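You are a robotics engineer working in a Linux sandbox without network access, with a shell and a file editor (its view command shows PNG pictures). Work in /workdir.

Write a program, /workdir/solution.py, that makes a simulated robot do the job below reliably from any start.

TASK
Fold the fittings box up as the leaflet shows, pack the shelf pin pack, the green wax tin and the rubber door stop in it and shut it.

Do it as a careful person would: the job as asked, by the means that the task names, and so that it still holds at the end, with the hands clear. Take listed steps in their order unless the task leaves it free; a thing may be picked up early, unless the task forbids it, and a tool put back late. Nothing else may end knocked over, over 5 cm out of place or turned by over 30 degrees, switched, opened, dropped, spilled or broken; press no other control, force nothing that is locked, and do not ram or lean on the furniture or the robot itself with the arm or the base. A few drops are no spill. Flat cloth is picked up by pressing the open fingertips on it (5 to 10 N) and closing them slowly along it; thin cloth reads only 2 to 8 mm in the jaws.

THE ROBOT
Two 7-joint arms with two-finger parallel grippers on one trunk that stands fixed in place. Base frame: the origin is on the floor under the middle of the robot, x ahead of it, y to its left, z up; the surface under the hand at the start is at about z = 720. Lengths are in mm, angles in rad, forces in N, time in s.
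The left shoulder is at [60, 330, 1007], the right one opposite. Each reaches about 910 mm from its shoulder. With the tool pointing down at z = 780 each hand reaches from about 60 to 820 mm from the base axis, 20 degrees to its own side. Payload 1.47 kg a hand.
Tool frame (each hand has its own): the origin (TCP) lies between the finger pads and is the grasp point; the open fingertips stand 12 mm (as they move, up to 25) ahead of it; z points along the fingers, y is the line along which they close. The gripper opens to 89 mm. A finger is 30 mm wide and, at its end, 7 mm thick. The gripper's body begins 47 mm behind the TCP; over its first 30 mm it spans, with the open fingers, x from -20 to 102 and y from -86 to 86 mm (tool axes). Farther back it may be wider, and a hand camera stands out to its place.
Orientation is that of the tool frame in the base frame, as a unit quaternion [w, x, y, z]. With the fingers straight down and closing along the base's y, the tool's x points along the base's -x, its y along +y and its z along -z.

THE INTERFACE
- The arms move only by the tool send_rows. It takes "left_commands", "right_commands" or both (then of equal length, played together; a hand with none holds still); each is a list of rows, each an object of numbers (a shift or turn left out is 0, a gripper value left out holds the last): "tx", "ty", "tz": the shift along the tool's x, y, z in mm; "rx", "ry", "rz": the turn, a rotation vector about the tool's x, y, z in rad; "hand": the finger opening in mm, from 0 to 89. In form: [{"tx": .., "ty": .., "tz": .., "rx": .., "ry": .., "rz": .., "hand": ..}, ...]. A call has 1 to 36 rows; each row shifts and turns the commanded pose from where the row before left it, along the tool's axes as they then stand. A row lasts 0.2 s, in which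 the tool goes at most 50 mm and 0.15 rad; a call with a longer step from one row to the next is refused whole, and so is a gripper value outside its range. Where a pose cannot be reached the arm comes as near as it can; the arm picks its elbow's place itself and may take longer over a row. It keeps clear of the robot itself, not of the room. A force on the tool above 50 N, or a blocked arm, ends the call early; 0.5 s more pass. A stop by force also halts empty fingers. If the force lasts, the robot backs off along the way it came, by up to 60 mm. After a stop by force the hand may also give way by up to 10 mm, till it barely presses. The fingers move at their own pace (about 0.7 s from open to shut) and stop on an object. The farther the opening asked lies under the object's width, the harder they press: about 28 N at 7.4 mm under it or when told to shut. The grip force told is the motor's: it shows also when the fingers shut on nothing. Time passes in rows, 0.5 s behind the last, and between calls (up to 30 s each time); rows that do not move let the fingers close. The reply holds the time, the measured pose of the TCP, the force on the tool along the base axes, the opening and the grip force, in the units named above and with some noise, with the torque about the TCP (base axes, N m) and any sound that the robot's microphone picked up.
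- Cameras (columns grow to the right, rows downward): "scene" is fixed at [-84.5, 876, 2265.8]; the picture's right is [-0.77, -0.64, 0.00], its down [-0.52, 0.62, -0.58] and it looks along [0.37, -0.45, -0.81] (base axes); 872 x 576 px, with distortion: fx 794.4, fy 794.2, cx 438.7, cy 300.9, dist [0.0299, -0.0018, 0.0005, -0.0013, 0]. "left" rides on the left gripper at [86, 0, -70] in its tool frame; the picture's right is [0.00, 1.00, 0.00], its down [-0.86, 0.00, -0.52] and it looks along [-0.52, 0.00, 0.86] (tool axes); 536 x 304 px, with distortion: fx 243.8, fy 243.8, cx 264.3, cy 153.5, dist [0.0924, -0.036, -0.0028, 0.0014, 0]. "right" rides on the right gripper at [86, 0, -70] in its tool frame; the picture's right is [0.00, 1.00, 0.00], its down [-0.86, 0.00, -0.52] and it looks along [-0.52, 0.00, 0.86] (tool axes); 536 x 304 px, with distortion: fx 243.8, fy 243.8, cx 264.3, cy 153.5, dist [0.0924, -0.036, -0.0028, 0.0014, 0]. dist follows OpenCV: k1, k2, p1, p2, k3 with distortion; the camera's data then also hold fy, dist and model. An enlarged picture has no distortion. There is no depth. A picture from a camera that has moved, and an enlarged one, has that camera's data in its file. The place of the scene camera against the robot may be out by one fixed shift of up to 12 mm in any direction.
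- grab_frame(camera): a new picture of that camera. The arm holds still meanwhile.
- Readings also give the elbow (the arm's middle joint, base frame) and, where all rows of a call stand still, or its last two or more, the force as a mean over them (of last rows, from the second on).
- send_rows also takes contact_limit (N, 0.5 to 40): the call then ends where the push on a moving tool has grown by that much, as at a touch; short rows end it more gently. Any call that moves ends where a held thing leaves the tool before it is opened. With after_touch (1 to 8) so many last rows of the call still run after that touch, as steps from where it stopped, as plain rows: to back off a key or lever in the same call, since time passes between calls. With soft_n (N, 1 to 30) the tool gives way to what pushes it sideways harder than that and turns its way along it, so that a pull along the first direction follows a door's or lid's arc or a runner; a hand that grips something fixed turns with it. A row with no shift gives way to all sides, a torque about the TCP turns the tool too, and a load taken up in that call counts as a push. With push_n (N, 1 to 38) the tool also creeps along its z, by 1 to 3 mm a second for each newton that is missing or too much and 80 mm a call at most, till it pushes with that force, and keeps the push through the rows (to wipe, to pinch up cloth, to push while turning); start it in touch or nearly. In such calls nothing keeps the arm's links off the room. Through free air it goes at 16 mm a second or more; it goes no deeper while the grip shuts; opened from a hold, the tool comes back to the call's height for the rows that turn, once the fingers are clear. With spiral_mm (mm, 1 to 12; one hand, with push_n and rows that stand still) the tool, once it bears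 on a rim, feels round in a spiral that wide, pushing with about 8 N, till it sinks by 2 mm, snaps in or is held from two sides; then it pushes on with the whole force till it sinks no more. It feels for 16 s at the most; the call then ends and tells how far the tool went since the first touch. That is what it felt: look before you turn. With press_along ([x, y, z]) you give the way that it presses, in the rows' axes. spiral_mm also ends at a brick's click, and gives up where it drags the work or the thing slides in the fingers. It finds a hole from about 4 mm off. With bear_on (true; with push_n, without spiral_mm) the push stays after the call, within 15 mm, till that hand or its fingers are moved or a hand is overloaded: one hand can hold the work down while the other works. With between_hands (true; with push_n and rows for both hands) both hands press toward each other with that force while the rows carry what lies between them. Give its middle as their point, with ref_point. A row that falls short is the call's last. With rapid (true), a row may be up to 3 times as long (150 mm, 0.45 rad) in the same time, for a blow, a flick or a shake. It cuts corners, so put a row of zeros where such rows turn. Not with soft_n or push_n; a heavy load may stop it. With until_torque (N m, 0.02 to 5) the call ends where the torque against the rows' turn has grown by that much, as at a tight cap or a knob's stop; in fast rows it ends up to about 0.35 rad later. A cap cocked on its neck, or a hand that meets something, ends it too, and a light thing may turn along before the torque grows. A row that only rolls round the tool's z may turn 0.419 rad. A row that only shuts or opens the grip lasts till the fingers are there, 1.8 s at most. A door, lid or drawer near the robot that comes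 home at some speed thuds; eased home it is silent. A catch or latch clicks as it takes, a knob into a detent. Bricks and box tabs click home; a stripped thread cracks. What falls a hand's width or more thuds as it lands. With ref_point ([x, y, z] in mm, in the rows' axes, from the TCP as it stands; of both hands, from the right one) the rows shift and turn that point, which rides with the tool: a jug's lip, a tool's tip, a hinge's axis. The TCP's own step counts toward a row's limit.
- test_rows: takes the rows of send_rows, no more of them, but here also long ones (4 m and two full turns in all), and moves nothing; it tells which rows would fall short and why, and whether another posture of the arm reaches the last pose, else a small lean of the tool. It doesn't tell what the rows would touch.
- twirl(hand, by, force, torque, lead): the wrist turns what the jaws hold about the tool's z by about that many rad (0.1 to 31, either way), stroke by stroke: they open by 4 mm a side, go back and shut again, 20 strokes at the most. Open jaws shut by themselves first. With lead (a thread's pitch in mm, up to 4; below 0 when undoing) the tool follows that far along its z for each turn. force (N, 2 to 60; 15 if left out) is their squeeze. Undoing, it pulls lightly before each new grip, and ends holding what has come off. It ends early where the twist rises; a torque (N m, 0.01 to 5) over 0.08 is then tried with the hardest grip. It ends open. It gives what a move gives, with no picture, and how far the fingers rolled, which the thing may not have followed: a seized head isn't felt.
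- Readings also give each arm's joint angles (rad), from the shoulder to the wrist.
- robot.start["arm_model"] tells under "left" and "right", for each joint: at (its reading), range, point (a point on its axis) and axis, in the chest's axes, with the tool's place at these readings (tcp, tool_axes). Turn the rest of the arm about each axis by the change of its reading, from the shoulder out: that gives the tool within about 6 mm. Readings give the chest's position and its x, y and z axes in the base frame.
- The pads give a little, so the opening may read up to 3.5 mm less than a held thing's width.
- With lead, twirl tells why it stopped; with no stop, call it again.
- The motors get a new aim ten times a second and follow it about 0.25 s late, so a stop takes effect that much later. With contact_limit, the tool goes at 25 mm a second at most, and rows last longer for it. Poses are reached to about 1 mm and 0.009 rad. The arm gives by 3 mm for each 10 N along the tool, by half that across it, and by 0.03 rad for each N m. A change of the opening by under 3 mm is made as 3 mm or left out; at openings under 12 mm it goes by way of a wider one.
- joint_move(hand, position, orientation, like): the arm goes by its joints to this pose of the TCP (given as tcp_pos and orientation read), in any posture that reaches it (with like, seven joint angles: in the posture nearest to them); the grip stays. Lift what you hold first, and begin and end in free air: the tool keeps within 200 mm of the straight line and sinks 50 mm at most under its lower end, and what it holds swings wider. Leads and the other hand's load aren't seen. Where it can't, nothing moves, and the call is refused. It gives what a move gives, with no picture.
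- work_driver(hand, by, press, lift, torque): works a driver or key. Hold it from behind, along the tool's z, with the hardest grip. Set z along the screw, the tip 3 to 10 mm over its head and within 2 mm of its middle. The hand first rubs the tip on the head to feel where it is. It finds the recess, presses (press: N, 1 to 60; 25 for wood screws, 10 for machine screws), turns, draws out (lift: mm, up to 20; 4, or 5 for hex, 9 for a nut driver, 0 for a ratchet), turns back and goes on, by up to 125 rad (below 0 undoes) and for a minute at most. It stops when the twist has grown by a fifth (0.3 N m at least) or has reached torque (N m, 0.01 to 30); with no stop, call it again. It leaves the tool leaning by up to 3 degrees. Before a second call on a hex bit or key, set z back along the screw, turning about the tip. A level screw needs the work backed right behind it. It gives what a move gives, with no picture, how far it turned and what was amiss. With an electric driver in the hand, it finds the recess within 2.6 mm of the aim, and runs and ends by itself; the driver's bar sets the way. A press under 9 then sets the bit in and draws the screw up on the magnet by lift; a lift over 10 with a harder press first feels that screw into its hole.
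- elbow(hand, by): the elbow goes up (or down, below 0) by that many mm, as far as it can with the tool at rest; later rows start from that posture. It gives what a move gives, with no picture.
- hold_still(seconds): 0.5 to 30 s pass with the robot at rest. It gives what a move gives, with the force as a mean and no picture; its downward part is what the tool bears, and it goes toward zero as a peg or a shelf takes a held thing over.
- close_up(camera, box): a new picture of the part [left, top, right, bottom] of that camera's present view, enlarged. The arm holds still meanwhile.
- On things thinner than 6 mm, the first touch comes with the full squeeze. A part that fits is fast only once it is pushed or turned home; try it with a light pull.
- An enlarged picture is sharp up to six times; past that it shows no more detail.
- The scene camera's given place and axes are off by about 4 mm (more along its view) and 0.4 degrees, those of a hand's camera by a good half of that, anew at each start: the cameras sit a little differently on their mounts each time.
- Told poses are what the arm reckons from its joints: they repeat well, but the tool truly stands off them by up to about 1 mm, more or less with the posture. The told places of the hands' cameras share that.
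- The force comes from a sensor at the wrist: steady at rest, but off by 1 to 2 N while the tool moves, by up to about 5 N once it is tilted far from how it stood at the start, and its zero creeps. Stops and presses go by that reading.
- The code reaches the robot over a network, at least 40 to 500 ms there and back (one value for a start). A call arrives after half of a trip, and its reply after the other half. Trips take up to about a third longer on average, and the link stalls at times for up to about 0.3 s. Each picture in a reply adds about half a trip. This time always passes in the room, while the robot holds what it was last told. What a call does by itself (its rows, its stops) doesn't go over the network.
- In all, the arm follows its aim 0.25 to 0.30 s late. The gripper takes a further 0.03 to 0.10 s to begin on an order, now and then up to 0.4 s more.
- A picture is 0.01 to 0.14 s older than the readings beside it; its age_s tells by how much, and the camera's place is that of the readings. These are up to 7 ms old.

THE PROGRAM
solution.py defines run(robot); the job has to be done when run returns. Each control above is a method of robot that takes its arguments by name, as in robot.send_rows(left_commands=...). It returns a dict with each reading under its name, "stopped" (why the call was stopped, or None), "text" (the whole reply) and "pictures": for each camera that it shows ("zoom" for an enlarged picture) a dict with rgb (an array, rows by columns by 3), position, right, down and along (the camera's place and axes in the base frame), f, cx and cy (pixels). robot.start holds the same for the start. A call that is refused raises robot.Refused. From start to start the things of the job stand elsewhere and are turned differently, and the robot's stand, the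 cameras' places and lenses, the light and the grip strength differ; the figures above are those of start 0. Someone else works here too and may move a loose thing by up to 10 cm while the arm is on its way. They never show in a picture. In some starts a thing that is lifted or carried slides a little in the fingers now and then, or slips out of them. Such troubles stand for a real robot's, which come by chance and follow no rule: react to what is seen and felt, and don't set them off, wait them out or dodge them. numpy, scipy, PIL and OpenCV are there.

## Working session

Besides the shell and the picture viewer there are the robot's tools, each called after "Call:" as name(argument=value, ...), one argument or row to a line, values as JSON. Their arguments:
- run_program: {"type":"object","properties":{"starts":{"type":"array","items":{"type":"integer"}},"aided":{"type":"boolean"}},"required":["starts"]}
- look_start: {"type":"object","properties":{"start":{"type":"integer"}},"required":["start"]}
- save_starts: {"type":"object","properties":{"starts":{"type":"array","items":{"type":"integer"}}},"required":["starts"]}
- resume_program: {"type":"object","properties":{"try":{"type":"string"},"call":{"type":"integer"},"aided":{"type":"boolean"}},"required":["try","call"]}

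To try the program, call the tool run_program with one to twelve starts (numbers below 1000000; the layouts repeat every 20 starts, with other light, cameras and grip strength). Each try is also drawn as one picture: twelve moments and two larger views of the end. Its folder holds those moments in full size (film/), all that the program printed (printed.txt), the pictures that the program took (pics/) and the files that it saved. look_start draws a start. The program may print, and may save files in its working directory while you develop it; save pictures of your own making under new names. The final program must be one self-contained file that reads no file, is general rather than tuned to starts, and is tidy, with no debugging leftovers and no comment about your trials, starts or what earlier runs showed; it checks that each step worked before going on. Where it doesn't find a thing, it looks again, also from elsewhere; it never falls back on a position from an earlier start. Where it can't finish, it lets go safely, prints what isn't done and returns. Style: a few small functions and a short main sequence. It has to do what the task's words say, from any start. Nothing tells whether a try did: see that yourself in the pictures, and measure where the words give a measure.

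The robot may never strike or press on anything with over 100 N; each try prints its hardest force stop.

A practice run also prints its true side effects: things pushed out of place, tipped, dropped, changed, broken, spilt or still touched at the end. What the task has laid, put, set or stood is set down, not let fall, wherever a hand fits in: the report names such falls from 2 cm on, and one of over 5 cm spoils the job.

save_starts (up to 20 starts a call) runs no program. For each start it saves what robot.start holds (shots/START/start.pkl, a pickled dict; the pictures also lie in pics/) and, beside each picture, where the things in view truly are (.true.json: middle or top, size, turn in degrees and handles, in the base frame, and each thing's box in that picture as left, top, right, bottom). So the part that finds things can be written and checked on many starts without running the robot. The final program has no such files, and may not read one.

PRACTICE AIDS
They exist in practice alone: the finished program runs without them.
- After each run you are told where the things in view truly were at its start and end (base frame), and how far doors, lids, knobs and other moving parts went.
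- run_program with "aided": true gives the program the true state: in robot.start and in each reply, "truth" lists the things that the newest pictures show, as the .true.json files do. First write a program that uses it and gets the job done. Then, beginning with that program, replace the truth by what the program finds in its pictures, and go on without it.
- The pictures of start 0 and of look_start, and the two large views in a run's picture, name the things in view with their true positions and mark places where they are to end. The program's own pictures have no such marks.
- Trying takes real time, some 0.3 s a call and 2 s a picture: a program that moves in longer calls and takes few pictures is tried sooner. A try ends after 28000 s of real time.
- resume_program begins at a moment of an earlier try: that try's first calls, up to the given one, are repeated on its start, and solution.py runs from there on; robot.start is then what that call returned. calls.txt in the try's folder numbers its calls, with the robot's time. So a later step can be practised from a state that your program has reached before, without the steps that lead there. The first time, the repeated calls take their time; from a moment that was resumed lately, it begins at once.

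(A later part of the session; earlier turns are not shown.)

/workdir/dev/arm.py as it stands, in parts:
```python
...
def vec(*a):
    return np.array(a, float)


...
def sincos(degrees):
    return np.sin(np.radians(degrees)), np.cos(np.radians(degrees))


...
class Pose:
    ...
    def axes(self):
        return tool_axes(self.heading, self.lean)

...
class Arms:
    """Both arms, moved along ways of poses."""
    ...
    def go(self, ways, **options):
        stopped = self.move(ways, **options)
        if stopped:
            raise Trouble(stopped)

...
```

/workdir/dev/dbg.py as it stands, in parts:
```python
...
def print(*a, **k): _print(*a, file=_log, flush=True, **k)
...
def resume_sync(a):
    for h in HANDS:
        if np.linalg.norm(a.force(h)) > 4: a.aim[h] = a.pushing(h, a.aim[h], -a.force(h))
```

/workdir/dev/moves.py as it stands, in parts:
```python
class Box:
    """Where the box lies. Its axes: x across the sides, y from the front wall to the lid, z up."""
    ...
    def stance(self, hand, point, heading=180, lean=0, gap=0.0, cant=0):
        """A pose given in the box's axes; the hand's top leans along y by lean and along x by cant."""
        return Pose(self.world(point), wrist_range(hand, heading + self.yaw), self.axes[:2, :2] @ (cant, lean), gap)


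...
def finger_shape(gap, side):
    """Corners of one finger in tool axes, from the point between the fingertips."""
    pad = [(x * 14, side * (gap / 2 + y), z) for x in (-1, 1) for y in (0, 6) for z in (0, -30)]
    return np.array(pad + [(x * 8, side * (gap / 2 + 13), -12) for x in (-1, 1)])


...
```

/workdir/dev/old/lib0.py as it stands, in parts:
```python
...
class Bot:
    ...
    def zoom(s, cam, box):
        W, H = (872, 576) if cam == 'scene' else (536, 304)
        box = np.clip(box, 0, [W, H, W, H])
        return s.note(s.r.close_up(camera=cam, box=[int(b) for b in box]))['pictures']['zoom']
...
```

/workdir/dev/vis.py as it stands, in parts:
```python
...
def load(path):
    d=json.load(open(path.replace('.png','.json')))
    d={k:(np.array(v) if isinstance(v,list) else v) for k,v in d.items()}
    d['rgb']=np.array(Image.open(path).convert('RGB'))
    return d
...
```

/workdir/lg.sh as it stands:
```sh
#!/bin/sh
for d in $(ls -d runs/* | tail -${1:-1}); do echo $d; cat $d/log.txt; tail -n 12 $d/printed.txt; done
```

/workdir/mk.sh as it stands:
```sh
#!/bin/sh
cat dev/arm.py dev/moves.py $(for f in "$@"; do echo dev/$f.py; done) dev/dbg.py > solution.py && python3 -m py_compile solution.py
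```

```bash
cd /workdir && ls runs | tail -8 && ls runs/059_start16 && cat runs/059_start16/log.txt | cut -c1-220 | grep -v "travel:\|stand_by" | tail -90
```

```text
055_start1
056_start1
057_start1
057_start3
057_start4
058_start16
059_start16
059_start8
calls.txt
film
film.png
log.txt
pics
printed.txt
solution.py
truth_003.json
truth_006.json
truth_023.json
truth_041.json
truth_069.json
truth_098.json
truth_131.json
truth_170.json
truth_175.json
[47] hold:271<sides:556 L(-25,-55,3.3) F(0,-2,30)   
[50] fold_flat_panel:325<sides:557 L(-25,-55,3.3) F(0,-2,30) R(159,19,6.1) F(0,0,0)   
[51] fold_flat_panel:327<sides:557 L(-25,-55,3.3) F(0,-1,30) R(160,20,0.1) F(3,1,7)   
[52] fold_flat_panel:332<sides:557 L(-25,-55,3.3) F(0,-2,30) R(153,20,-0.2) F(3,1,2)   
[53] fold_flat_panel:333<sides:557 L(-25,-55,3.4) F(-5,-2,30) R(152,20,0.1) F(12,1,2)   
[54] fold_flat_panel:339<sides:557 L(-25,-55,3.4) F(-5,-2,30) R(152,20,0.1) F(15,2,5)   
[55] fold_flat_panel:342<sides:557 L(-25,-55,3.4) F(-5,-2,30) R(142,18,27.4) F(14,2,6)  Rside=39 
[56] fold_flat_panel:343<sides:557 L(-24,-55,3.3) F(-2,0,28) R(73,18,13.9) F(5,1,16)  Rback_ear=-70 Rfront_ear=-70 Rside=159 box=(550,-172,721,183,0) 
[57] fold_flat_panel:348<sides:557 L(-24,-55,3.3) F(-2,-1,29) R(73,18,13.2) F(5,1,22)  Rback_ear=-79 Rfront_ear=-79 Rside=161 
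[58] fold_flat_panel:348<sides:557 L(-24,-55,3.3) F(-2,-1,29) R(73,18,13.0) F(5,2,25)   
[59] fold_flat_panel:349<sides:557 L(-24,-55,3.3) F(-2,-0,29) R(73,18,13.0) F(5,2,25)   
[60] fold_flat_panel:353<sides:557 L(-24,-55,3.3) F(-1,-1,30) R(138,18,64.9) F(0,1,-0)  Rback_ear=-45 Rfront_ear=-45 Rside=96 
[61] set_upright:364<sides:558 L(-25,-55,3.3) F(-1,-1,30) R(103,18,15.2) F(-3,1,1) w3.2  Rfront_ear=-43 Rside=84 
[62] set_upright:366<sides:558 L(-25,-55,3.3) F(-1,-1,30) R(110,18,65.4) F(0,0,-0) w29.9   
True
[63] release:276<sides:559 L(-24,-54,114.7) F(-0,-0,-0)   
[69] look:517<sides:561 grab_frame  
[72] hold:264<sides:556 L(25,-55,12.5) F(0,0,0)   
[73] hold:265<sides:556 L(25,-55,3.8) F(0,-1,12)   
[74] hold:271<sides:556 L(25,-55,3.2) F(2,-3,28)   
[75] hold:271<sides:556 L(25,-55,3.3) F(-0,0,28)   
[78] fold_flat_panel:325<sides:557 L(25,-55,3.3) F(-0,0,28) R(-160,20,6.6) F(-0,0,0)   
[79] fold_flat_panel:327<sides:557 L(25,-55,3.3) F(-1,0,28) R(-159,21,-0.5) F(3,0,4)   
[80] fold_flat_panel:332<sides:557 L(25,-55,3.3) F(-0,0,28) R(-153,21,-0.4) F(-2,-1,3)   
[81] fold_flat_panel:333<sides:557 L(25,-55,3.2) F(5,-1,28) R(-151,21,-0.2) F(-8,1,4)   
[82] fold_flat_panel:339<sides:557 L(25,-55,3.2) F(6,-1,28) R(-151,21,-0.5) F(-13,1,2)   
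[83] fold_flat_panel:339<sides:557 L(26,-55,3.2) F(6,-1,29) R(-151,20,-0.4) F(-15,1,2)  box=(548,-172,721,182,0) 
[84] fold_flat_panel:342<sides:557 L(25,-56,3.3) F(6,-1,29) R(-140,20,28.7) F(-13,3,6)  Lside=41 
[85] fold_flat_panel:343<sides:557 L(25,-56,3.4) F(0,-2,30) R(-77,17,19.7) F(-1,1,20)  Lback_ear=-28 Lfront_ear=-28 Lside=148 
[86] fold_flat_panel:348<sides:557 L(25,-56,3.4) F(1,-2,30) R(-73,17,13.5) F(1,1,16)  Lback_ear=-73 Lfront_ear=-73 Lside=160 
[87] fold_flat_panel:348<sides:557 L(25,-56,3.4) F(0,-2,30) R(-73,17,12.7) F(1,1,23)  Lback_ear=-78 Lfront_ear=-78 Lside=161 
[88] fold_flat_panel:349<sides:557 L(25,-56,3.4) F(1,-2,30) R(-73,17,12.6) F(0,1,22)  Lback_ear=-79 Lfront_ear=-79 
[89] fold_flat_panel:353<sides:557 L(25,-56,3.3) F(1,-2,30) R(-135,17,65.3) F(0,-0,-0)  Lback_ear=-44 Lfront_ear=-44 Lside=85 
[90] set_upright:364<sides:558 L(26,-56,3.3) F(1,-2,30) R(-102,18,14.5) F(4,-0,-0) w3.2  Lside=84 
[91] set_upright:366<sides:558 L(26,-56,3.3) F(1,-2,31) R(-110,18,66.7) F(0,-0,-1) w29.9   
True
[92] release:276<sides:559 L(27,-55,114.4) F(-0,-0,-1)   
[98] look:517<sides:561 grab_frame  
== ears
[101] hold:264<ears:566 L(1,-152,12.4) F(-0,-0,-0)   
[102] hold:265<ears:566 L(-1,-152,3.9) F(-1,-0,10)   
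[103] hold:271<ears:566 L(-1,-153,3.4) F(0,-1,26)   
[104] hold:271<ears:566 L(-1,-152,3.4) F(1,-1,31)   
[107] fold_ear:389<ears:568 L(-1,-152,3.4) F(0,-1,31) R(-142,-82,13.7) F(0,-0,-1)   
[108] fold_ear:390<ears:568 L(-2,-152,3.4) F(1,-1,31) R(-98,-44,13.9) F(0,-0,-0) w12.8  Lfront_ear=169 Lside=86 
[109] fold_ear:391<ears:568 L(-2,-152,3.4) F(1,-1,31) R(-103,-95,79.1) F(0,-0,-0) w57.1  Lfront_ear=92 
[112] fold_ear:389<ears:568 L(-2,-152,3.4) F(1,-1,31) R(-143,81,14.2) F(0,-0,-1)   
[113] fold_ear:390<ears:568 L(-2,-152,3.4) F(1,-1,31) R(-99,44,14.5) F(1,-0,-1) w12.5  Lback_ear=170 
[114] fold_ear:391<ears:568 L(-2,-152,3.4) F(1,-1,31) R(-102,95,80.1) F(0,-0,-0) w57.7  Lback_ear=91 Lside=88 
[117] fold_ear:389<ears:568 L(-2,-153,3.4) F(1,-1,31) R(141,80,14.3) F(-0,-0,-0)   
[118] fold_ear:390<ears:568 L(-2,-152,3.4) F(1,-1,31) R(97,44,14.3) F(1,1,-0) w11.3  Rback_ear=172 Rside=91 
[119] fold_ear:391<ears:568 L(-2,-153,3.4) F(0,-1,31) R(99,95,79.3) F(0,-0,-1) w57.1  Rback_ear=91 Rside=85 
[122] fold_ear:389<ears:568 L(-2,-153,3.4) F(0,-1,31) R(141,-82,13.5) F(0,-0,-1)   
[123] fold_ear:390<ears:568 L(-2,-153,3.4) F(0,-1,31) R(96,-44,14.0) F(2,-2,-1) w11.9  Rfront_ear=172 Rside=92 
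[124] fold_ear:391<ears:568 L(-2,-153,3.4) F(0,-1,31) R(99,-96,79.9) F(0,-0,-1) w57.1  Rfront_ear=91 Rside=90 
[125] release:276<ears:569 L(-2,-152,115.0) F(-0,-0,-0)   
[131] look:517<ears:571 grab_frame  
== front
[134] hold:264<front:575 R(-0,45,12.4) F(-0,-0,-0)   
[135] hold:265<front:575 R(0,45,3.7) F(1,1,10)   
[136] hold:271<front:575 R(0,45,3.1) F(1,1,28)   
[139] fold_flat_panel:325<front:576 L(-0,-184,5.9) F(0,-0,1) R(0,45,3.1) F(0,1,28)   
[140] fold_flat_panel:327<front:576 L(-0,-184,-0.2) F(2,-2,5) R(0,45,3.1) F(0,1,28)   
[141] fold_flat_panel:332<front:576 L(0,-178,0.0) F(2,-5,6) R(0,45,3.1) F(0,1,28)   
[142] fold_flat_panel:333<front:576 L(0,-177,0.0) F(1,-13,4) R(0,45,3.1) F(2,8,29)   
[143] fold_flat_panel:339<front:576 L(0,-176,0.0) F(2,-16,5) R(0,45,3.1) F(2,8,29)   
[144] fold_flat_panel:342<front:576 L(-0,-165,30.1) F(1,-15,7) R(0,45,3.1) F(2,8,29)  inner_wall=22 wall_top=19 
[145] fold_flat_panel:343<front:576 L(-0,-139,44.1) F(2,-6,11) R(0,46,3.1) F(0,1,28)  inner_wall=66 wall_top=14 
[146] fold_flat_panel:351<front:576 L(-1,-187,14.8) F(0,-0,0) R(0,46,3.1) F(1,1,28)  inner_wall=29 wall_top=5 
felt [ 0.   0.  -0.2]
[147] roll_front:422<front:578 L(-0,-184,6.1) F(-1,-0,-2) R(0,46,3.1) F(0,1,28)   
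[148] roll_front:423<front:578 L(0,-80,57.7) F(0,-2,-1) R(0,46,3.1) F(1,1,28)  front_wall=83 inner_wall=38 wall_top=9 
[149] roll_front:424<front:578 L(0,-73,61.0) F(-0,-2,4) R(0,46,3.1) F(0,1,28)  front_wall=90 
[150] roll_front:425<front:578 L(-0,-74,47.8) F(0,-2,31) R(0,45,3.1) F(-0,1,27)  front_wall=79 inner_wall=34 Lfront_ear=89 Lside=90 Rfront_ear=90 wall_top=82 
[151] roll_front:426<front:578 L(-1,-96,64.7) F(0,1,-2) w84.7 R(0,45,3.1) F(0,1,28)  front_wall=50 inner_wall=33 Rfront_ear=89 wall_top=42 
[152] roll_front:427<front:578 L(1,-48,52.0) F(0,-5,-2) w86.1 R(0,45,3.1) F(1,1,28)  front_wall=84 
[153] roll_front:428<front:578 L(0,-61,25.3) F(0,-5,4) w33.6 R(0,46,3.1) F(0,1,28)  front_wall=90 inner_wall=53 Lfront_ear=90 Rfront_ear=90 wall_top=74 
[154] roll_front:430<front:578 L(1,-71,24.1) F(1,4,-1) w18.3 R(1,45,3.1) F(0,1,28)  inner_wall=82 wall_top=81 
[155] roll_front:431<front:578 L(1,-73,23.9) F(7,-7,26) w9.3 R(1,45,3.2) F(-1,1,27)  inner_wall=108 wall_top=72 
[156] roll_front:432<front:578 L(1,-74,99.6) F(0,-0,0) w29.6 R(1,45,3.1) F(0,1,28)  front_wall=90 inner_wall=101 wall_top=78 
[160] hold:264<press_tabs_home:436 L(1,-72,57.0) F(0,-0,0) R(1,45,3.1) F(0,0,28)   
[161] hold:265<press_tabs_home:436 L(1,-73,48.5) F(-1,0,11) R(1,45,3.1) F(0,0,28)  inner_wall=98 wall_top=81 
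   >> heard: click, click
[162] hold:271<press_tabs_home:436 L(1,-72,47.7) F(1,0,30) R(1,45,3.1) F(-1,0,27)  inner_wall=90 wall_top=89 
[163] hold:271<press_tabs_home:436 L(1,-72,47.6) F(-0,0,35) R(1,45,3.2) F(-1,0,27)  front_wall=90 
[164] release:276<press_tabs_home:437 L(1,-72,115.4) F(-0,0,0) R(1,45,3.1) F(0,1,28)  front_wall=89 inner_wall=90 wall_top=90 
[165] release:276<front:580 R(1,46,114.9) F(0,-1,0)   
[170] look:517<front:582 grab_frame  
== pack
[175] look:517<pack:588 grab_frame  
```

```bash
cd /workdir && cat runs/059_start8/log.txt | cut -c1-220 | tail -50; ls runs/059_start8/pics runs/059_start16/pics; cat dev/vis.py
```

```text
[53] hold:264<sides:556 L(25,-55,12.1) F(-0,0,-0)   
[54] hold:265<sides:556 L(24,-55,4.3) F(-1,-1,12)  box=(548,-164,721,183,0) 
[55] hold:271<sides:556 L(24,-55,3.9) F(1,-2,27)   
[56] hold:271<sides:556 L(24,-55,3.9) F(1,-2,30)   
[57] travel:256<fold_flat_panel:324 L(24,-55,3.9) F(1,-1,29) R(-160,19,126.9) F(0,-0,-0) w88.3   
[58] travel:257<fold_flat_panel:324 L(24,-55,3.9) F(1,-2,30) R(-161,21,20.8) F(0,-0,1)   
[59] fold_flat_panel:325<sides:557 L(25,-55,3.9) F(1,-2,29) R(-160,21,5.9) F(0,0,0)   
[60] fold_flat_panel:327<sides:557 L(25,-55,3.9) F(1,-2,30) R(-159,20,0.0) F(-0,-0,3)   
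[61] fold_flat_panel:332<sides:557 L(25,-55,3.9) F(1,-2,30) R(-152,20,-0.1) F(-3,0,3)   
[62] fold_flat_panel:333<sides:557 L(24,-55,3.8) F(6,-2,30) R(-152,20,0.1) F(-10,1,4)   
[63] fold_flat_panel:339<sides:557 L(25,-54,3.8) F(6,-2,30) R(-151,19,0.0) F(-14,0,2)   
[64] fold_flat_panel:339<sides:557 L(25,-54,3.8) F(6,-2,30) R(-151,19,0.1) F(-14,1,2)   
[65] fold_flat_panel:339<sides:557 L(25,-54,3.8) F(6,-2,30) R(-151,19,0.1) F(-15,1,1)   
[66] fold_flat_panel:342<sides:557 L(25,-55,3.8) F(6,-2,30) R(-139,19,29.7) F(-13,2,6)  Lside=42 
[67] fold_flat_panel:343<sides:557 L(25,-55,3.7) F(1,-1,29) R(-76,17,20.7) F(-1,1,20)  Lback_ear=-28 Lfront_ear=-28 Lside=148 
[68] fold_flat_panel:348<sides:557 L(25,-55,3.8) F(1,-2,29) R(-73,17,14.6) F(0,0,16)  Lback_ear=-71 Lfront_ear=-71 Lside=159 
[69] fold_flat_panel:348<sides:557 L(25,-55,3.8) F(1,-2,29) R(-72,17,13.2) F(-2,-0,21)  Lback_ear=-78 Lfront_ear=-78 Lside=161 
[70] fold_flat_panel:348<sides:557 L(25,-55,3.8) F(1,-1,29) R(-72,17,12.9) F(0,1,26)  Lback_ear=-79 Lfront_ear=-79 
[71] fold_flat_panel:349<sides:557 L(25,-55,3.8) F(1,-1,29) R(-72,17,12.9) F(0,1,26)   
[72] fold_flat_panel:353<sides:557 L(25,-55,3.8) F(2,-2,30) R(-135,17,67.4) F(-0,-0,-0)  Lback_ear=-44 Lfront_ear=-44 Lside=94 
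[73] set_upright:364<sides:558 L(25,-55,3.8) F(1,-2,31) R(-103,17,16.0) F(4,-1,1) w3.2  Lside=83 
[74] set_upright:366<sides:558 L(25,-55,3.8) F(1,-2,31) R(-111,19,67.4) F(-0,-0,-0) w30.1   
True
[75] release:276<sides:559 L(25,-55,115.5) F(-0,0,0)   
[76] travel:256<stand_by:522 L(86,-368,199.7) F(0,0,-0)   
[77] travel:257<stand_by:522 L(85,-368,199.7) F(0,0,0)   
[78] travel:255<look:516 R(-111,19,115.4) F(-0,0,-0) w30.1   
[79] travel:256<look:516 R(53,53,201.9) F(0,-0,0) w30.1   
[80] travel:257<look:516 R(60,53,211.1) F(-0,-0,0) w88.3   
[81] look:517<sides:561 grab_frame  
== ears
[82] travel:256<hold:263 L(0,-152,114.6) F(-0,0,0)   
[83] travel:257<hold:263 L(0,-151,25.6) F(-0,0,0)   
[84] hold:264<ears:566 L(0,-151,12.6) F(0,0,0)   
[85] hold:265<ears:566 L(-0,-152,3.9) F(0,-1,11)   
[86] hold:271<ears:566 L(-0,-152,3.5) F(1,-1,26)   
[87] hold:271<ears:566 L(-0,-152,3.7) F(-0,-1,29)   
[88] travel:256<fold_ear:388 L(-0,-152,3.7) F(-0,-1,29) R(-142,-81,92.4) F(-0,-0,-0) w88.3   
[89] travel:257<fold_ear:388 L(-0,-152,3.7) F(-0,-1,29) R(-143,-82,69.9) F(-0,-0,-0)   
[90] fold_ear:389<ears:568 L(-0,-152,3.7) F(-0,-1,29) R(-143,-82,13.8) F(-0,-0,0)   
[91] fold_ear:390<ears:568 L(-2,-154,3.8) F(-4,6,27) R(-104,-56,14.1) F(3,-0,1) w12.5  Lfront_ear=172 Lside=81 box=(538,-171,722,179,0) 
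[92] fold_ear:391<ears:568 L(-2,-154,3.8) F(-3,7,27) R(-105,-107,79.6) F(-0,-0,-0) w56.8  Lfront_ear=90 
[93] travel:256<fold_ear:388 L(-2,-154,3.8) F(-3,6,27) R(-156,68,83.9) F(0,-0,0) w56.8   
[94] travel:257<fold_ear:388 L(-2,-154,3.8) F(-3,7,27) R(-155,68,68.9) F(-0,-0,0)   
[95] fold_ear:389<ears:568 L(-2,-154,3.8) F(-3,7,27) R(-156,67,13.5) F(0,-0,0)   
[96] fold_ear:390<ears:568 L(-0,-153,3.8) F(-3,5,28) R(-104,32,13.7) F(7,-0,4) w14.4  Lback_ear=172 Lside=76 box=(540,-170,721,179,0) 
[97] fold_ear:391<ears:568 L(-0,-153,3.8) F(-3,5,28) R(-114,85,78.5) F(-0,-0,-0) w57.3  Lback_ear=91 Lside=78 
[98] travel:256<fold_ear:388 L(-0,-153,3.8) F(-3,5,28) R(129,84,82.1) F(-0,-0,-0) w57.3   
[99] travel:257<fold_ear:388 L(-0,-153,3.8) F(-3,5,28) R(130,83,70.5) F(-0,-0,0)   
[100] fold_ear:389<ears:568 L(0,-153,5.0) F(1,-1,4) R(131,83,40.7) F(2,1,6)  Rback_ear=-43 Rside=82 box=(544,-168,722,180,0) STOP stopped in row 5 (right hand): the force on the tool passed its limit at 64 N (the reading
runs/059_start16/pics:
000_left.json
000_left.png
000_right.json
000_right.png
000_scene.json
000_scene.png
004_left.json
004_left.png
008_right.json
008_right.png
031_right.json
031_right.png
055_right.json
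055_right.png
092_right.json
092_right.png
127_right.json
127_right.png
165_right.json
165_right.png
209_right.json
209_right.png
215_left.json
215_left.png

runs/059_start8/pics:
000_left.json
000_left.png
000_right.json
000_right.png
000_scene.json
000_scene.png
004_left.json
004_left.png
008_right.json
008_right.png
030_right.json
030_right.png
066_right.json
066_right.png
106_right.json
106_right.png
import numpy as np, json, cv2
from PIL import Image
def load(path):
    d=json.load(open(path.replace('.png','.json')))
    d={k:(np.array(v) if isinstance(v,list) else v) for k,v in d.items()}
    d['rgb']=np.array(Image.open(path).convert('RGB'))
    return d
def proj(c,P):
    P=np.asarray(P,float)-c['position']
    z=P@c['along']; x=P@c['right']/z; y=P@c['down']/z
    if 'dist' in c:
        k1,k2,p1,p2,k3=c['dist']; r2=x*x+y*y
        s=1+k1*r2+k2*r2*r2+k3*r2**3
        x,y=x*s+2*p1*x*y+p2*(r2+2*x*x), y*s+p1*(r2+2*y*y)+2*p2*x*y
        z=np.where(r2>2.2,-1,z)
    u=np.stack([c['f']*x+c['cx'], c.get('fy',c['f'])*y+c['cy']],-1)
    u[z<=0]=-1e4
    return u
def rect(c,o,ex,ey,xr,yr,s):
    xs=np.arange(xr[0],xr[1],1/s); ys=np.arange(yr[0],yr[1],1/s)
    P=np.array(o)+xs[None,:,None]*np.array(ex)+ys[:,None,None]*np.array(ey)
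    u=proj(c,P).astype(np.float32)
    return cv2.remap(c['rgb'],u[...,0],u[...,1],cv2.INTER_CUBIC)
```

```bash
cd /workdir && tail -32 runs/059_start8/calls.txt | cut -c1-220; cat runs/059_start8/printed.txt | tail -20; ls dev dev/old
```

```text
69 146.3 s send_rows
70 147.5 s send_rows
71 152.1 s hold_still
72 158.4 s send_rows
73 161.9 s send_rows
74 165.7 s send_rows
75 168.6 s send_rows
76 171.1 s joint_move
77 172.1 s send_rows
78 173.3 s send_rows
79 176.7 s joint_move
80 178.3 s send_rows
81 178.3 s grab_frame
82 180.5 s joint_move
83 182.2 s send_rows
84 183.6 s send_rows
85 185.8 s send_rows
86 187.7 s send_rows
87 188.9 s send_rows
88 192.0 s joint_move
89 193.6 s send_rows
90 195.2 s send_rows
91 201.2 s send_rows
92 205.5 s send_rows
93 206.7 s joint_move
94 207.7 s send_rows
95 209.3 s send_rows
96 215.3 s send_rows
97 220.4 s send_rows
98 222.7 s joint_move
99 224.2 s send_rows
100 225.7 s send_rows
Traceback (most recent call last):
  File "solution.py", line 624, in run
    box = step(arms, box)
  File "solution.py", line 568, in ears
    fold_ear(arms, 'right', box, sx, sy)
    ~~~~~~~~^^^^^^^^^^^^^^^^^^^^^^^^^^^^
  File "solution.py", line 389, in fold_ear
    arms.go({hand: [swinging(-50, off=4)] * 2}, pace=15)
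    ~~~~~~~^^^^^^^^^^^^^^^^^^^^^^^^^^^^^^^^^^^^^^^^^^^^^
  File "solution.py", line 198, in go
    raise Trouble(stopped)
<run_path>.Trouble: stopped in row 5 (right hand): the force on the tool passed its limit at 64 N (the readings are from after the stop); the commanded pose is now the measured one
dev:
arm.py
dbg.py
j1.py
kin.py
moves.py
old
vis.py

dev/old:
dbg.py
e1.py
e10.py
e11.py
e12.py
e13.py
e14.py
e15.py
e16.py
e17.py
e18.py
e19.py
e2.py
e20.py
e21.py
e22.py
e23.py
e24.py
e3.py
e4.py
e5.py
e6.py
e7.py
e8.py
e9.py
fitk.py
fold.py
lib0.py
```

View /workdir/runs/059_start8/film.png

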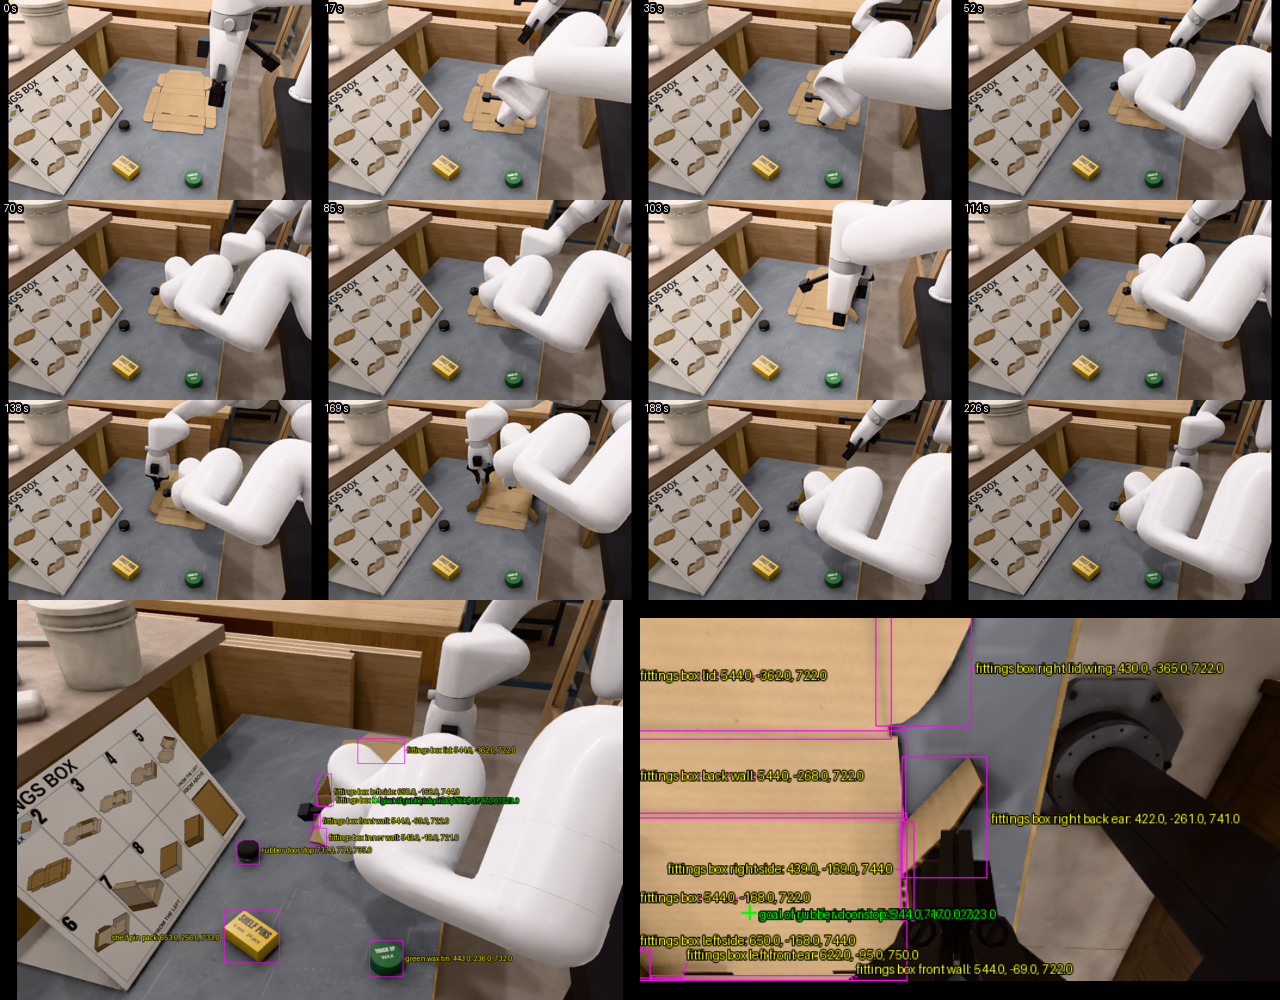

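```bash
cd /workdir && cat > dev/e.py <<'EOF'


def run(robot):
    arms = Arms(robot)
    resume_sync(arms)
    arms.aim['right'] = replace(arms.aim['right'], gap=0.0)
    box = Box(548, -164, 183)
    hand, sx, sy = 'right', -1, -1
    root, inward, along = vec(sx * 101.5, sy * 73.5, 0), vec(-sx, 0, 0), vec(0, sy, 0)
    tool = box.axes.T @ box.stance(hand, root, 90).axes
    side = np.sign(tool[:, 1] @ inward)

    def swinging(angle, z=14, off=0):
        gap = np.interp(angle, [20, 75, 135], [0, 58, 50])
        s, c = sincos(angle)
        ear, normal = along * c + inward * s, -along * s + inward * c
        corners = (finger_shape(gap, side) if angle > 0 else np.r_[finger_shape(0, 1), finger_shape(0, -1)]) @ tool.T
        middle = tool[:, 1] * side * (gap / 2 + 3) * (angle > 0)
        point = root + ear * 36 - normal * (1.5 + off + ((corners - middle) @ normal).max()) - middle
        return box.stance(hand, point + Z * z, 90, gap=gap)

    def pinching(gap):
        return box.stance(hand, root - along * 30 + inward * (gap / 2 - 2) + Z * 14, 90, gap=gap, cant=sx * 5)
    for p in [swinging(angle) for angle in range(-45, 136, 15)] + [pinching(gap) for gap in (36, 24, 12, 12, 12)]:
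        arms.go({hand: [p]}, pace=8)
EOF
./mk.sh e
```

```text
(no output)
```

Call:
resume_program(
  try="059_start8",
  call=90,
  aided=true,
)

```text
start 8: the program ran to its end; ended at 221 s after 23 calls; force stops 0; side effects: fb box inner is still touched; fb box left side is still touched; fb box left front ear is still touched; picture: runs/060_start8/film.png
truly, at the start (base frame, mm): fittings box middle [563.0, -130.0, 722.0], turned -172.0 degrees; shelf pin pack middle [653.0, 256.0, 733.0], turned 158.0 degrees; fittings box inside top [564.0, -132.0, 723.0], turned -172.0 degrees; green wax tin middle [443.0, 236.0, 732.0], turned -152.0 degrees; rubber door stop middle [737.0, 77.0, 735.0], turned -144.0 degrees; fittings box right side middle [441.0, -148.0, 722.0], turned to -0.0 degrees (shut 90.0, open 0.0); fittings box right back ear middle [455.0, -245.0, 722.0], turned to 0.0 degrees (shut 90.0, open 0.0); fittings box right front ear middle [426.0, -47.0, 722.0], turned to -0.0 degrees (shut 90.0, open 0.0); fittings box back wall middle [578.0, -228.0, 722.0], turned to -0.1 degrees (shut 90.0, open 0.0); fittings box front wall middle [549.0, -32.0, 722.0], turned to -0.0 degrees (shut 90.0, open 0.0); fittings box wall top middle [546.0, -6.0, 722.0], turned to 0.0 degrees (shut 90.0, open 0.0); fittings box right lid wing middle [479.0, -341.0, 721.0], turned to 0.0 degrees (shut 90.0, open 0.0); fittings box inner wall middle [542.0, 19.0, 722.0], turned to 0.0 degrees (shut 90.0, open 0.0); fittings box lid middle [591.0, -321.0, 721.0], turned to 0.1 degrees (shut 90.0, open 0.0); fittings box left side middle [686.0, -112.0, 722.0], turned to -0.0 degrees (shut 90.0, open 0.0); watch cushion middle [433.0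, 420.0, 737.0], turned -90.0 degrees
truly, at the end (base frame, mm): fittings box middle [548.0, -165.0, 722.0], turned -178.0 degrees; shelf pin pack middle [653.0, 256.0, 733.0], turned 158.0 degrees; fittings box inside top [548.0, -167.0, 723.0], turned -178.0 degrees; green wax tin middle [443.0, 236.0, 732.0], turned -152.0 degrees; rubber door stop middle [737.0, 77.0, 735.0], turned -144.0 degrees; fittings box left front ear middle [643.0, -116.0, 745.0], turned to 168.2 degrees (shut 90.0, open 0.0); fittings box inner wall middle [542.0, -14.0, 721.0], turned to 0.3 degrees (shut 90.0, open 0.0); fittings box wall top middle [543.0, -40.0, 721.0], turned to 0.2 degrees (shut 90.0, open 0.0); fittings box left side middle [651.0, -161.0, 744.0], turned to 86.1 degrees (shut 90.0, open 0.0); fittings box front wall middle [544.0, -66.0, 722.0], turned to -0.6 degrees (shut 90.0, open 0.0); fittings box right front ear middle [422.0, -74.0, 742.0], turned to -39.1 degrees (shut 90.0, open 0.0); fittings box left back ear middle [672.0, -252.0, 743.0], turned to -44.3 degrees (shut 90.0, open 0.0); fittings box back wall middle [551.0, -264.0, 722.0], turned to 0.1 degrees (shut 90.0, open 0.0); fittings box right side middle [444.0, -169.0, 744.0], turned to 83.2 degrees (shut 90.0, open 0.0); fittings box left lid wing middle [669.0, -357.0, 722.0], turned to 0.0 degrees (shut 90.0, open 0.0); fittings box lid middle [555.0, -358.0, 722.0], turned to 0.0 degrees (shut 90.0, open 0.0)
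truly, parts that move: fittings box right side turns from 90 (shut) to 0 (open) degrees: -0 at the start, -0 to 161.1 on the way, 83.2 at the end; fittings box right back ear turns from 90 (shut) to 0 (open) degrees: 0 at the start, -78.9 to 0 on the way, -43.8 at the end; fittings box right front ear turns from 90 (shut) to 0 (open) degrees: -0 at the start, -78.9 to -0 on the way, -39.1 at the end; fittings box back wall turns from 90 (shut) to 0 (open) degrees: -0.1 at the start, -0.1 to 0.1 on the way, 0.1 at the end; fittings box front wall turns from 90 (shut) to 0 (open) degrees: -0 at the start, -0.7 to 0.1 on the way, -0.6 at the end; fittings box wall top turns from 90 (shut) to 0 (open) degrees: 0 at the start, -0.1 to 0.2 on the way, 0.2 at the end; fittings box right lid wing turns from 90 (shut) to 0 (open) degrees: 0 at the start, 0 to 0 on the way, 0 at the end; fittings box inner wall turns from 90 (shut) to 0 (open) degrees: 0 at the start, 0 to 0.4 on the way, 0.3 at the end
```

```bash
cd /workdir && ./lg.sh | cut -c1-200
```

```text
runs/060_start8
[1]  L(-0,-152,3.7) F(-0,-0,29) R(-137,-91,14.8) F(0,-0,-0)  Lback_ear=-44 Lfront_ear=-34 Lside=83 Rback_ear=-44 Rfront_ear=-39 Rside=83 box=(548,-165,722,182,0) pack=(653,256,733,158,0) tin=(443,236,
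[2]  L(-0,-152,3.7) F(-0,-0,29) R(-132,-99,14.2) F(-0,0,-0)  Lfront_ear=-22 Lside=85 
[3]  L(-0,-152,3.7) F(-0,-0,29) R(-124,-107,13.8) F(0,0,-0)  Lfront_ear=-10 Lside=88 
[4]  L(-0,-152,3.7) F(-0,-0,29) R(-115,-111,13.4) F(-0,0,-0)  Lfront_ear=2 Lside=90 
[5]  L(-0,-152,3.7) F(-0,-0,29) R(-106,-114,13.6) F(-0,-0,-0)  Lfront_ear=16 
[6]  L(-0,-152,3.7) F(-0,-0,29) R(-102,-114,13.3) F(-0,-0,0) w10.9  Lfront_ear=30 
[7]  L(-0,-152,3.7) F(-0,-0,29) R(-101,-112,13.6) F(-1,-1,-1) w25.6  Lfront_ear=44 Lside=91 
[8]  L(-0,-152,3.7) F(-0,-0,29) R(-100,-106,13.4) F(0,-1,-0) w41.6  Lfront_ear=60 
[9]  L(-0,-152,3.7) F(-0,-0,29) R(-101,-100,13.7) F(-0,-1,-0) w57.6  Lfront_ear=75 
[10]  L(-0,-152,3.7) F(-0,-0,29) R(-95,-91,13.9) F(0,-1,0) w57.6  Lfront_ear=90 
[11]  L(-0,-152,3.7) F(0,-0,29) R(-91,-82,13.9) F(-0,-1,-0) w53.6  Lfront_ear=104 
[12]  L(-0,-152,3.7) F(-0,-0,29) R(-91,-71,13.5) F(0,-1,-0) w53.6  Lfront_ear=120 Lside=92 
[13]  L(-0,-152,3.7) F(0,-1,29) R(-94,-60,14.1) F(0,-1,-0) w50.4  Lfront_ear=135 Lside=91 
[14]  L(-0,-152,3.7) F(0,-1,29) R(-85,-46,14.0) F(0,-1,0) w35.5  Lfront_ear=144 Lside=88 
[15]  L(-0,-152,3.7) F(-0,-0,29) R(-91,-45,14.3) F(-0,-1,-0) w22.1  Lfront_ear=160 Lside=92 
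[16]  L(-0,-152,5.1) F(0,-1,3) R(-98,-46,14.7) F(-0,0,-1) w12.0  Lfront_ear=169 Lside=86 STOP stopped in row 1 (right hand): the held thing left the tool; the commanded pose is now the measured one
[17]  L(-0,-152,5.2) F(0,-0,2)   STOP stopped in row 1 (right hand): the held thing left the tool; the commanded pose is now the measured one
[18]  R(-98,-46,14.6) F(-0,0,0) w12.0   
[19]  L(-0,-152,4.8) F(0,-1,8)   
[20]  L(-0,-152,3.9) F(2,-3,29)   
[21]  L(-0,-152,3.9) F(1,-3,29) R(-97,-46,14.6) F(-1,0,-1) w12.0   
[22]  L(-0,-152,3.9) F(1,-3,29) R(-97,-46,14.7) F(-1,0,-1) w12.0   
[23]  L(-0,-152,3.9) F(1,-3,29) R(-97,-46,14.7) F(-1,0,-1) w12.0   
```

```bash
cd /workdir && ls view pics | head -60; ls runs | head -12; ls runs/00[12]*/pics | head -30
```

```text
pics:

view:
blank.png
g1.png
g2.png
scenes0.png
scenes1.png
scenes2.png
scenes3.png
scenes4.png
tops.png
z.png
002_start1
003_start1
004_start1
005_start1
006_start1
007_start1
008_start1
009_start1
010_start1
011_start1
012_start1
013_start1
000_left.json
000_left.png
000_right.json
000_right.png
000_scene.json
000_scene.png
001_zoom.json
001_zoom.png
002_zoom.json
002_zoom.png
003_zoom.json
003_zoom.png
004_zoom.json
004_zoom.png
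005_zoom.json
005_zoom.png
006_zoom.json
006_zoom.png
007_zoom.json
007_zoom.png
008_zoom.json
008_zoom.png
```

```bash
cd /workdir && python3 -c "
from PIL import Image
import glob
fs=sorted(glob.glob('runs/002_start1/pics/*zoom.png'))
ims=[Image.open(f) for f in fs]; print([i.size for i in ims])
W=Image.new('RGB',(1600,900))
for k,i in enumerate(ims[:8]): 
    i=i.copy(); i.thumbnail((400,450)); W.paste(i,(k%4*400,k//4*450))
W.save('view/z8.png')
"
```

```text
[(872, 577), (872, 577), (872, 577), (872, 577), (872, 577), (872, 577), (872, 577), (872, 577)]
```

View /workdir/view/z8.png

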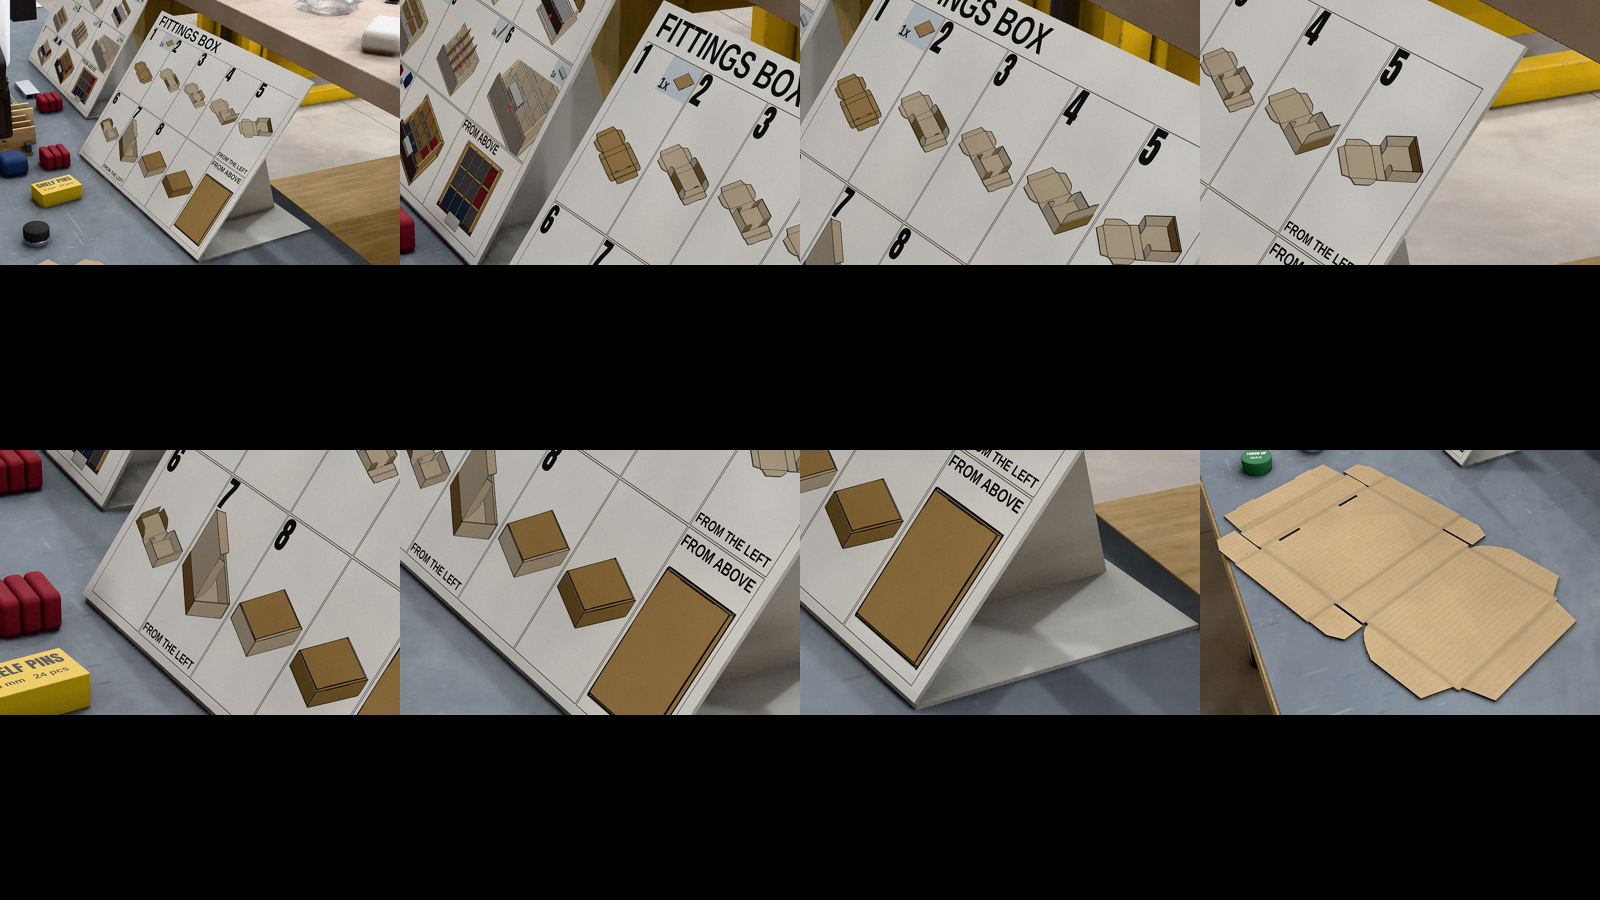

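```bash
cd /workdir && cat > dev/lay.py <<'EOF'
import json,glob,numpy as np,cv2
def truth(s):
    T={}
    for f in sorted(glob.glob(f'shots/{s}/pics/*.true.json')):
        d=json.load(open(f)); d=d if isinstance(d,list) else d.get('things',d)
        for t in d: T.setdefault(t['name']+('' if 'cushion' not in t['name'] and 'divider' not in t['name'] else str(t['centre'])),t)
    return T
if __name__=='__main__':
    print(list(truth(0).values())[0])
    for s in range(20):
        T=truth(s); o=[]
        for n in ('fittings box','shelf pin pack','green wax tin','rubber door stop'):
            t=T.get(n); o.append(f"{n.split()[-1]}({t['centre'][0]:.0f},{t['centre'][1]:.0f},{t['yaw']%360:.0f})" if t else n+'?')
        oth=[(n.split('[')[0],int(t['centre'][0]),int(t['centre'][1])) for n,t in T.items() if 'fittings' not in n and n not in ('shelf pin pack','green wax tin','rubber door stop')]
        print(s,' '.join(o),sorted(oth,key=lambda a:a[2])[:2])
EOF
python3 dev/lay.py
```

```text
{'name': 'fittings box', 'centre': [583.0, -12.0, 722.0], 'size': [203.0, 153.0, 3.0], 'yaw': -151.0, 'tilt': 0, 'foot_top_z': [720.0, 723.0], 'box': [-11, 71, 82, 186]}
0 box(583,-12,209) pack(444,225,140) tin(554,244,333) stop(631,231,260) [('watch cushion', 513, 420), ('watch cushion', 433, 420)]
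1 box(538,-135,203) pack(634,244,9) tin(458,93,343) stop(559,119,356) [('watch cushion', 433, 370), ('watch cushion', 513, 370)]
2 box(546,-156,222) pack(526,167,266) tin(596,117,168) stop(706,105,51) [('watch cushion', 433, 320), ('watch cushion', 513, 320)]
3 box(575,-118,167) pack(508,137,55) tin(618,196,175) stop(671,111,129) [('watch cushion', 513, 320), ('watch cushion', 433, 320)]
4 box(555,-185,179) pack(597,177,134) tin(422,172,300) stop(457,62,137) [('watch cushion', 513, 320), ('watch cushion', 433, 320)]
5 box(606,-271,213) pack(453,151,316) tin(508,-48,109) stop(540,103,329) [('watch cushion', 513, 270), ('watch cushion', 433, 270)]
6 box(570,-200,138) pack(466,224,266) tin(495,107,203) stop(605,175,129) []
7 box(529,-193,206) pack(536,47,252) tin(590,141,277) stop(423,-34,11) [('watch cushion', 593, 220), ('ring pad', 673, 220)]
8 box(563,-130,188) pack(653,256,158) tin(443,236,208) stop(737,77,216) [('watch cushion', 433, 420)]
9 box(549,-128,218) pack(640,123,145) tin(544,151,338) stop(432,158,213) [('watch cushion', 433, 370), ('watch cushion', 513, 370)]
10 box(585,-53,194) pack(443,193,151) tin(627,265,248) stop(700,134,247) [('watch cushion', 433, 370), ('watch cushion', 513, 370)]
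11 box(555,-116,204) pack(438,127,346) tin(625,112,50) stop(528,71,77) [('watch cushion', 433, 270), ('watch cushion', 513, 270)]
12 box(550,-233,177) pack(697,147,344) tin(442,46,243) stop(620,56,173) [('watch cushion', 433, 220), ('watch cushion', 513, 220)]
13 box(526,-115,211) pack(468,147,344) tin(601,111,359) stop(663,174,178) [('watch cushion', 513, 320), ('watch cushion', 433, 320)]
14 box(567,-125,167) pack(667,194,146) tin(421,196,324) stop(545,135,40) [('watch cushion', 433, 320), ('watch cushion', 513, 320)]
15 box(592,-46,193) pack(488,175,3) tin(695,179,252) stop(739,300,87) [('watch cushion', 483, 420), ('watch cushion', 563, 420)]
16 box(592,-165,193) pack(422,158,59) tin(619,153,218) stop(621,244,327) [('watch cushion', 433, 320), ('watch cushion', 513, 320)]
17 box(563,-133,193) pack(563,199,195) tin(697,119,305) stop(479,114,163) [('watch cushion', 433, 270), ('watch cushion', 513, 270)]
18 box(608,-254,224) pack(568,54,164) tin(425,180,332) stop(728,185,208) [('watch cushion', 513, 270), ('watch cushion', 433, 270)]
19 box(608,-225,199) pack(480,125,52) tin(459,9,209) stop(673,178,243) [('watch cushion', 513, 270), ('watch cushion', 593, 270)]
```

```bash
cd /workdir && cat > dev/sheet.py <<'EOF'
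import sys
from PIL import Image, ImageDraw
def sheet(fs,out,cols=3,w=536):
    ims=[Image.open(f).convert('RGB') if isinstance(f,str) else Image.fromarray(f) for f in fs]
    ims=[i.resize((w,int(i.size[1]*w/i.size[0]))) for i in ims]; h=max(i.size[1] for i in ims)
    W=Image.new('RGB',(cols*w,(len(ims)+cols-1)//cols*h))
    for k,(i,f) in enumerate(zip(ims,fs)):
        if isinstance(f,str): ImageDraw.Draw(i).text((3,3),f.replace('runs/','').replace('pics/',''),fill=(255,0,0))
        W.paste(i,(k%cols*w,k//cols*h))
    W.save(out)
if __name__=='__main__': sheet(sys.argv[3:],'view/s.png',int(sys.argv[1]),int(sys.argv[2]))
EOF
python3 dev/sheet.py 3 536 runs/059_start16/pics/{004_left,008_right,055_right,092_right,127_right,165_right,209_right,215_left}.png runs/059_start8/pics/008_right.png; cat runs/059_start16/pics/008_right.json
```

```text
{"position": [539.8, -199.3, 1116.5], "right": [0.0, -1.0, 0.001], "down": [-1.0, -0.0, 0.0033], "along": [-0.0032, -0.001, -1.0], "f": 243.8, "cx": 264.3, "cy": 153.5, "fy": 243.8, "dist": [0.0924, -0.036, -0.0028, 0.0014, 0], "model": "radial", "age_s": 0.121}
```

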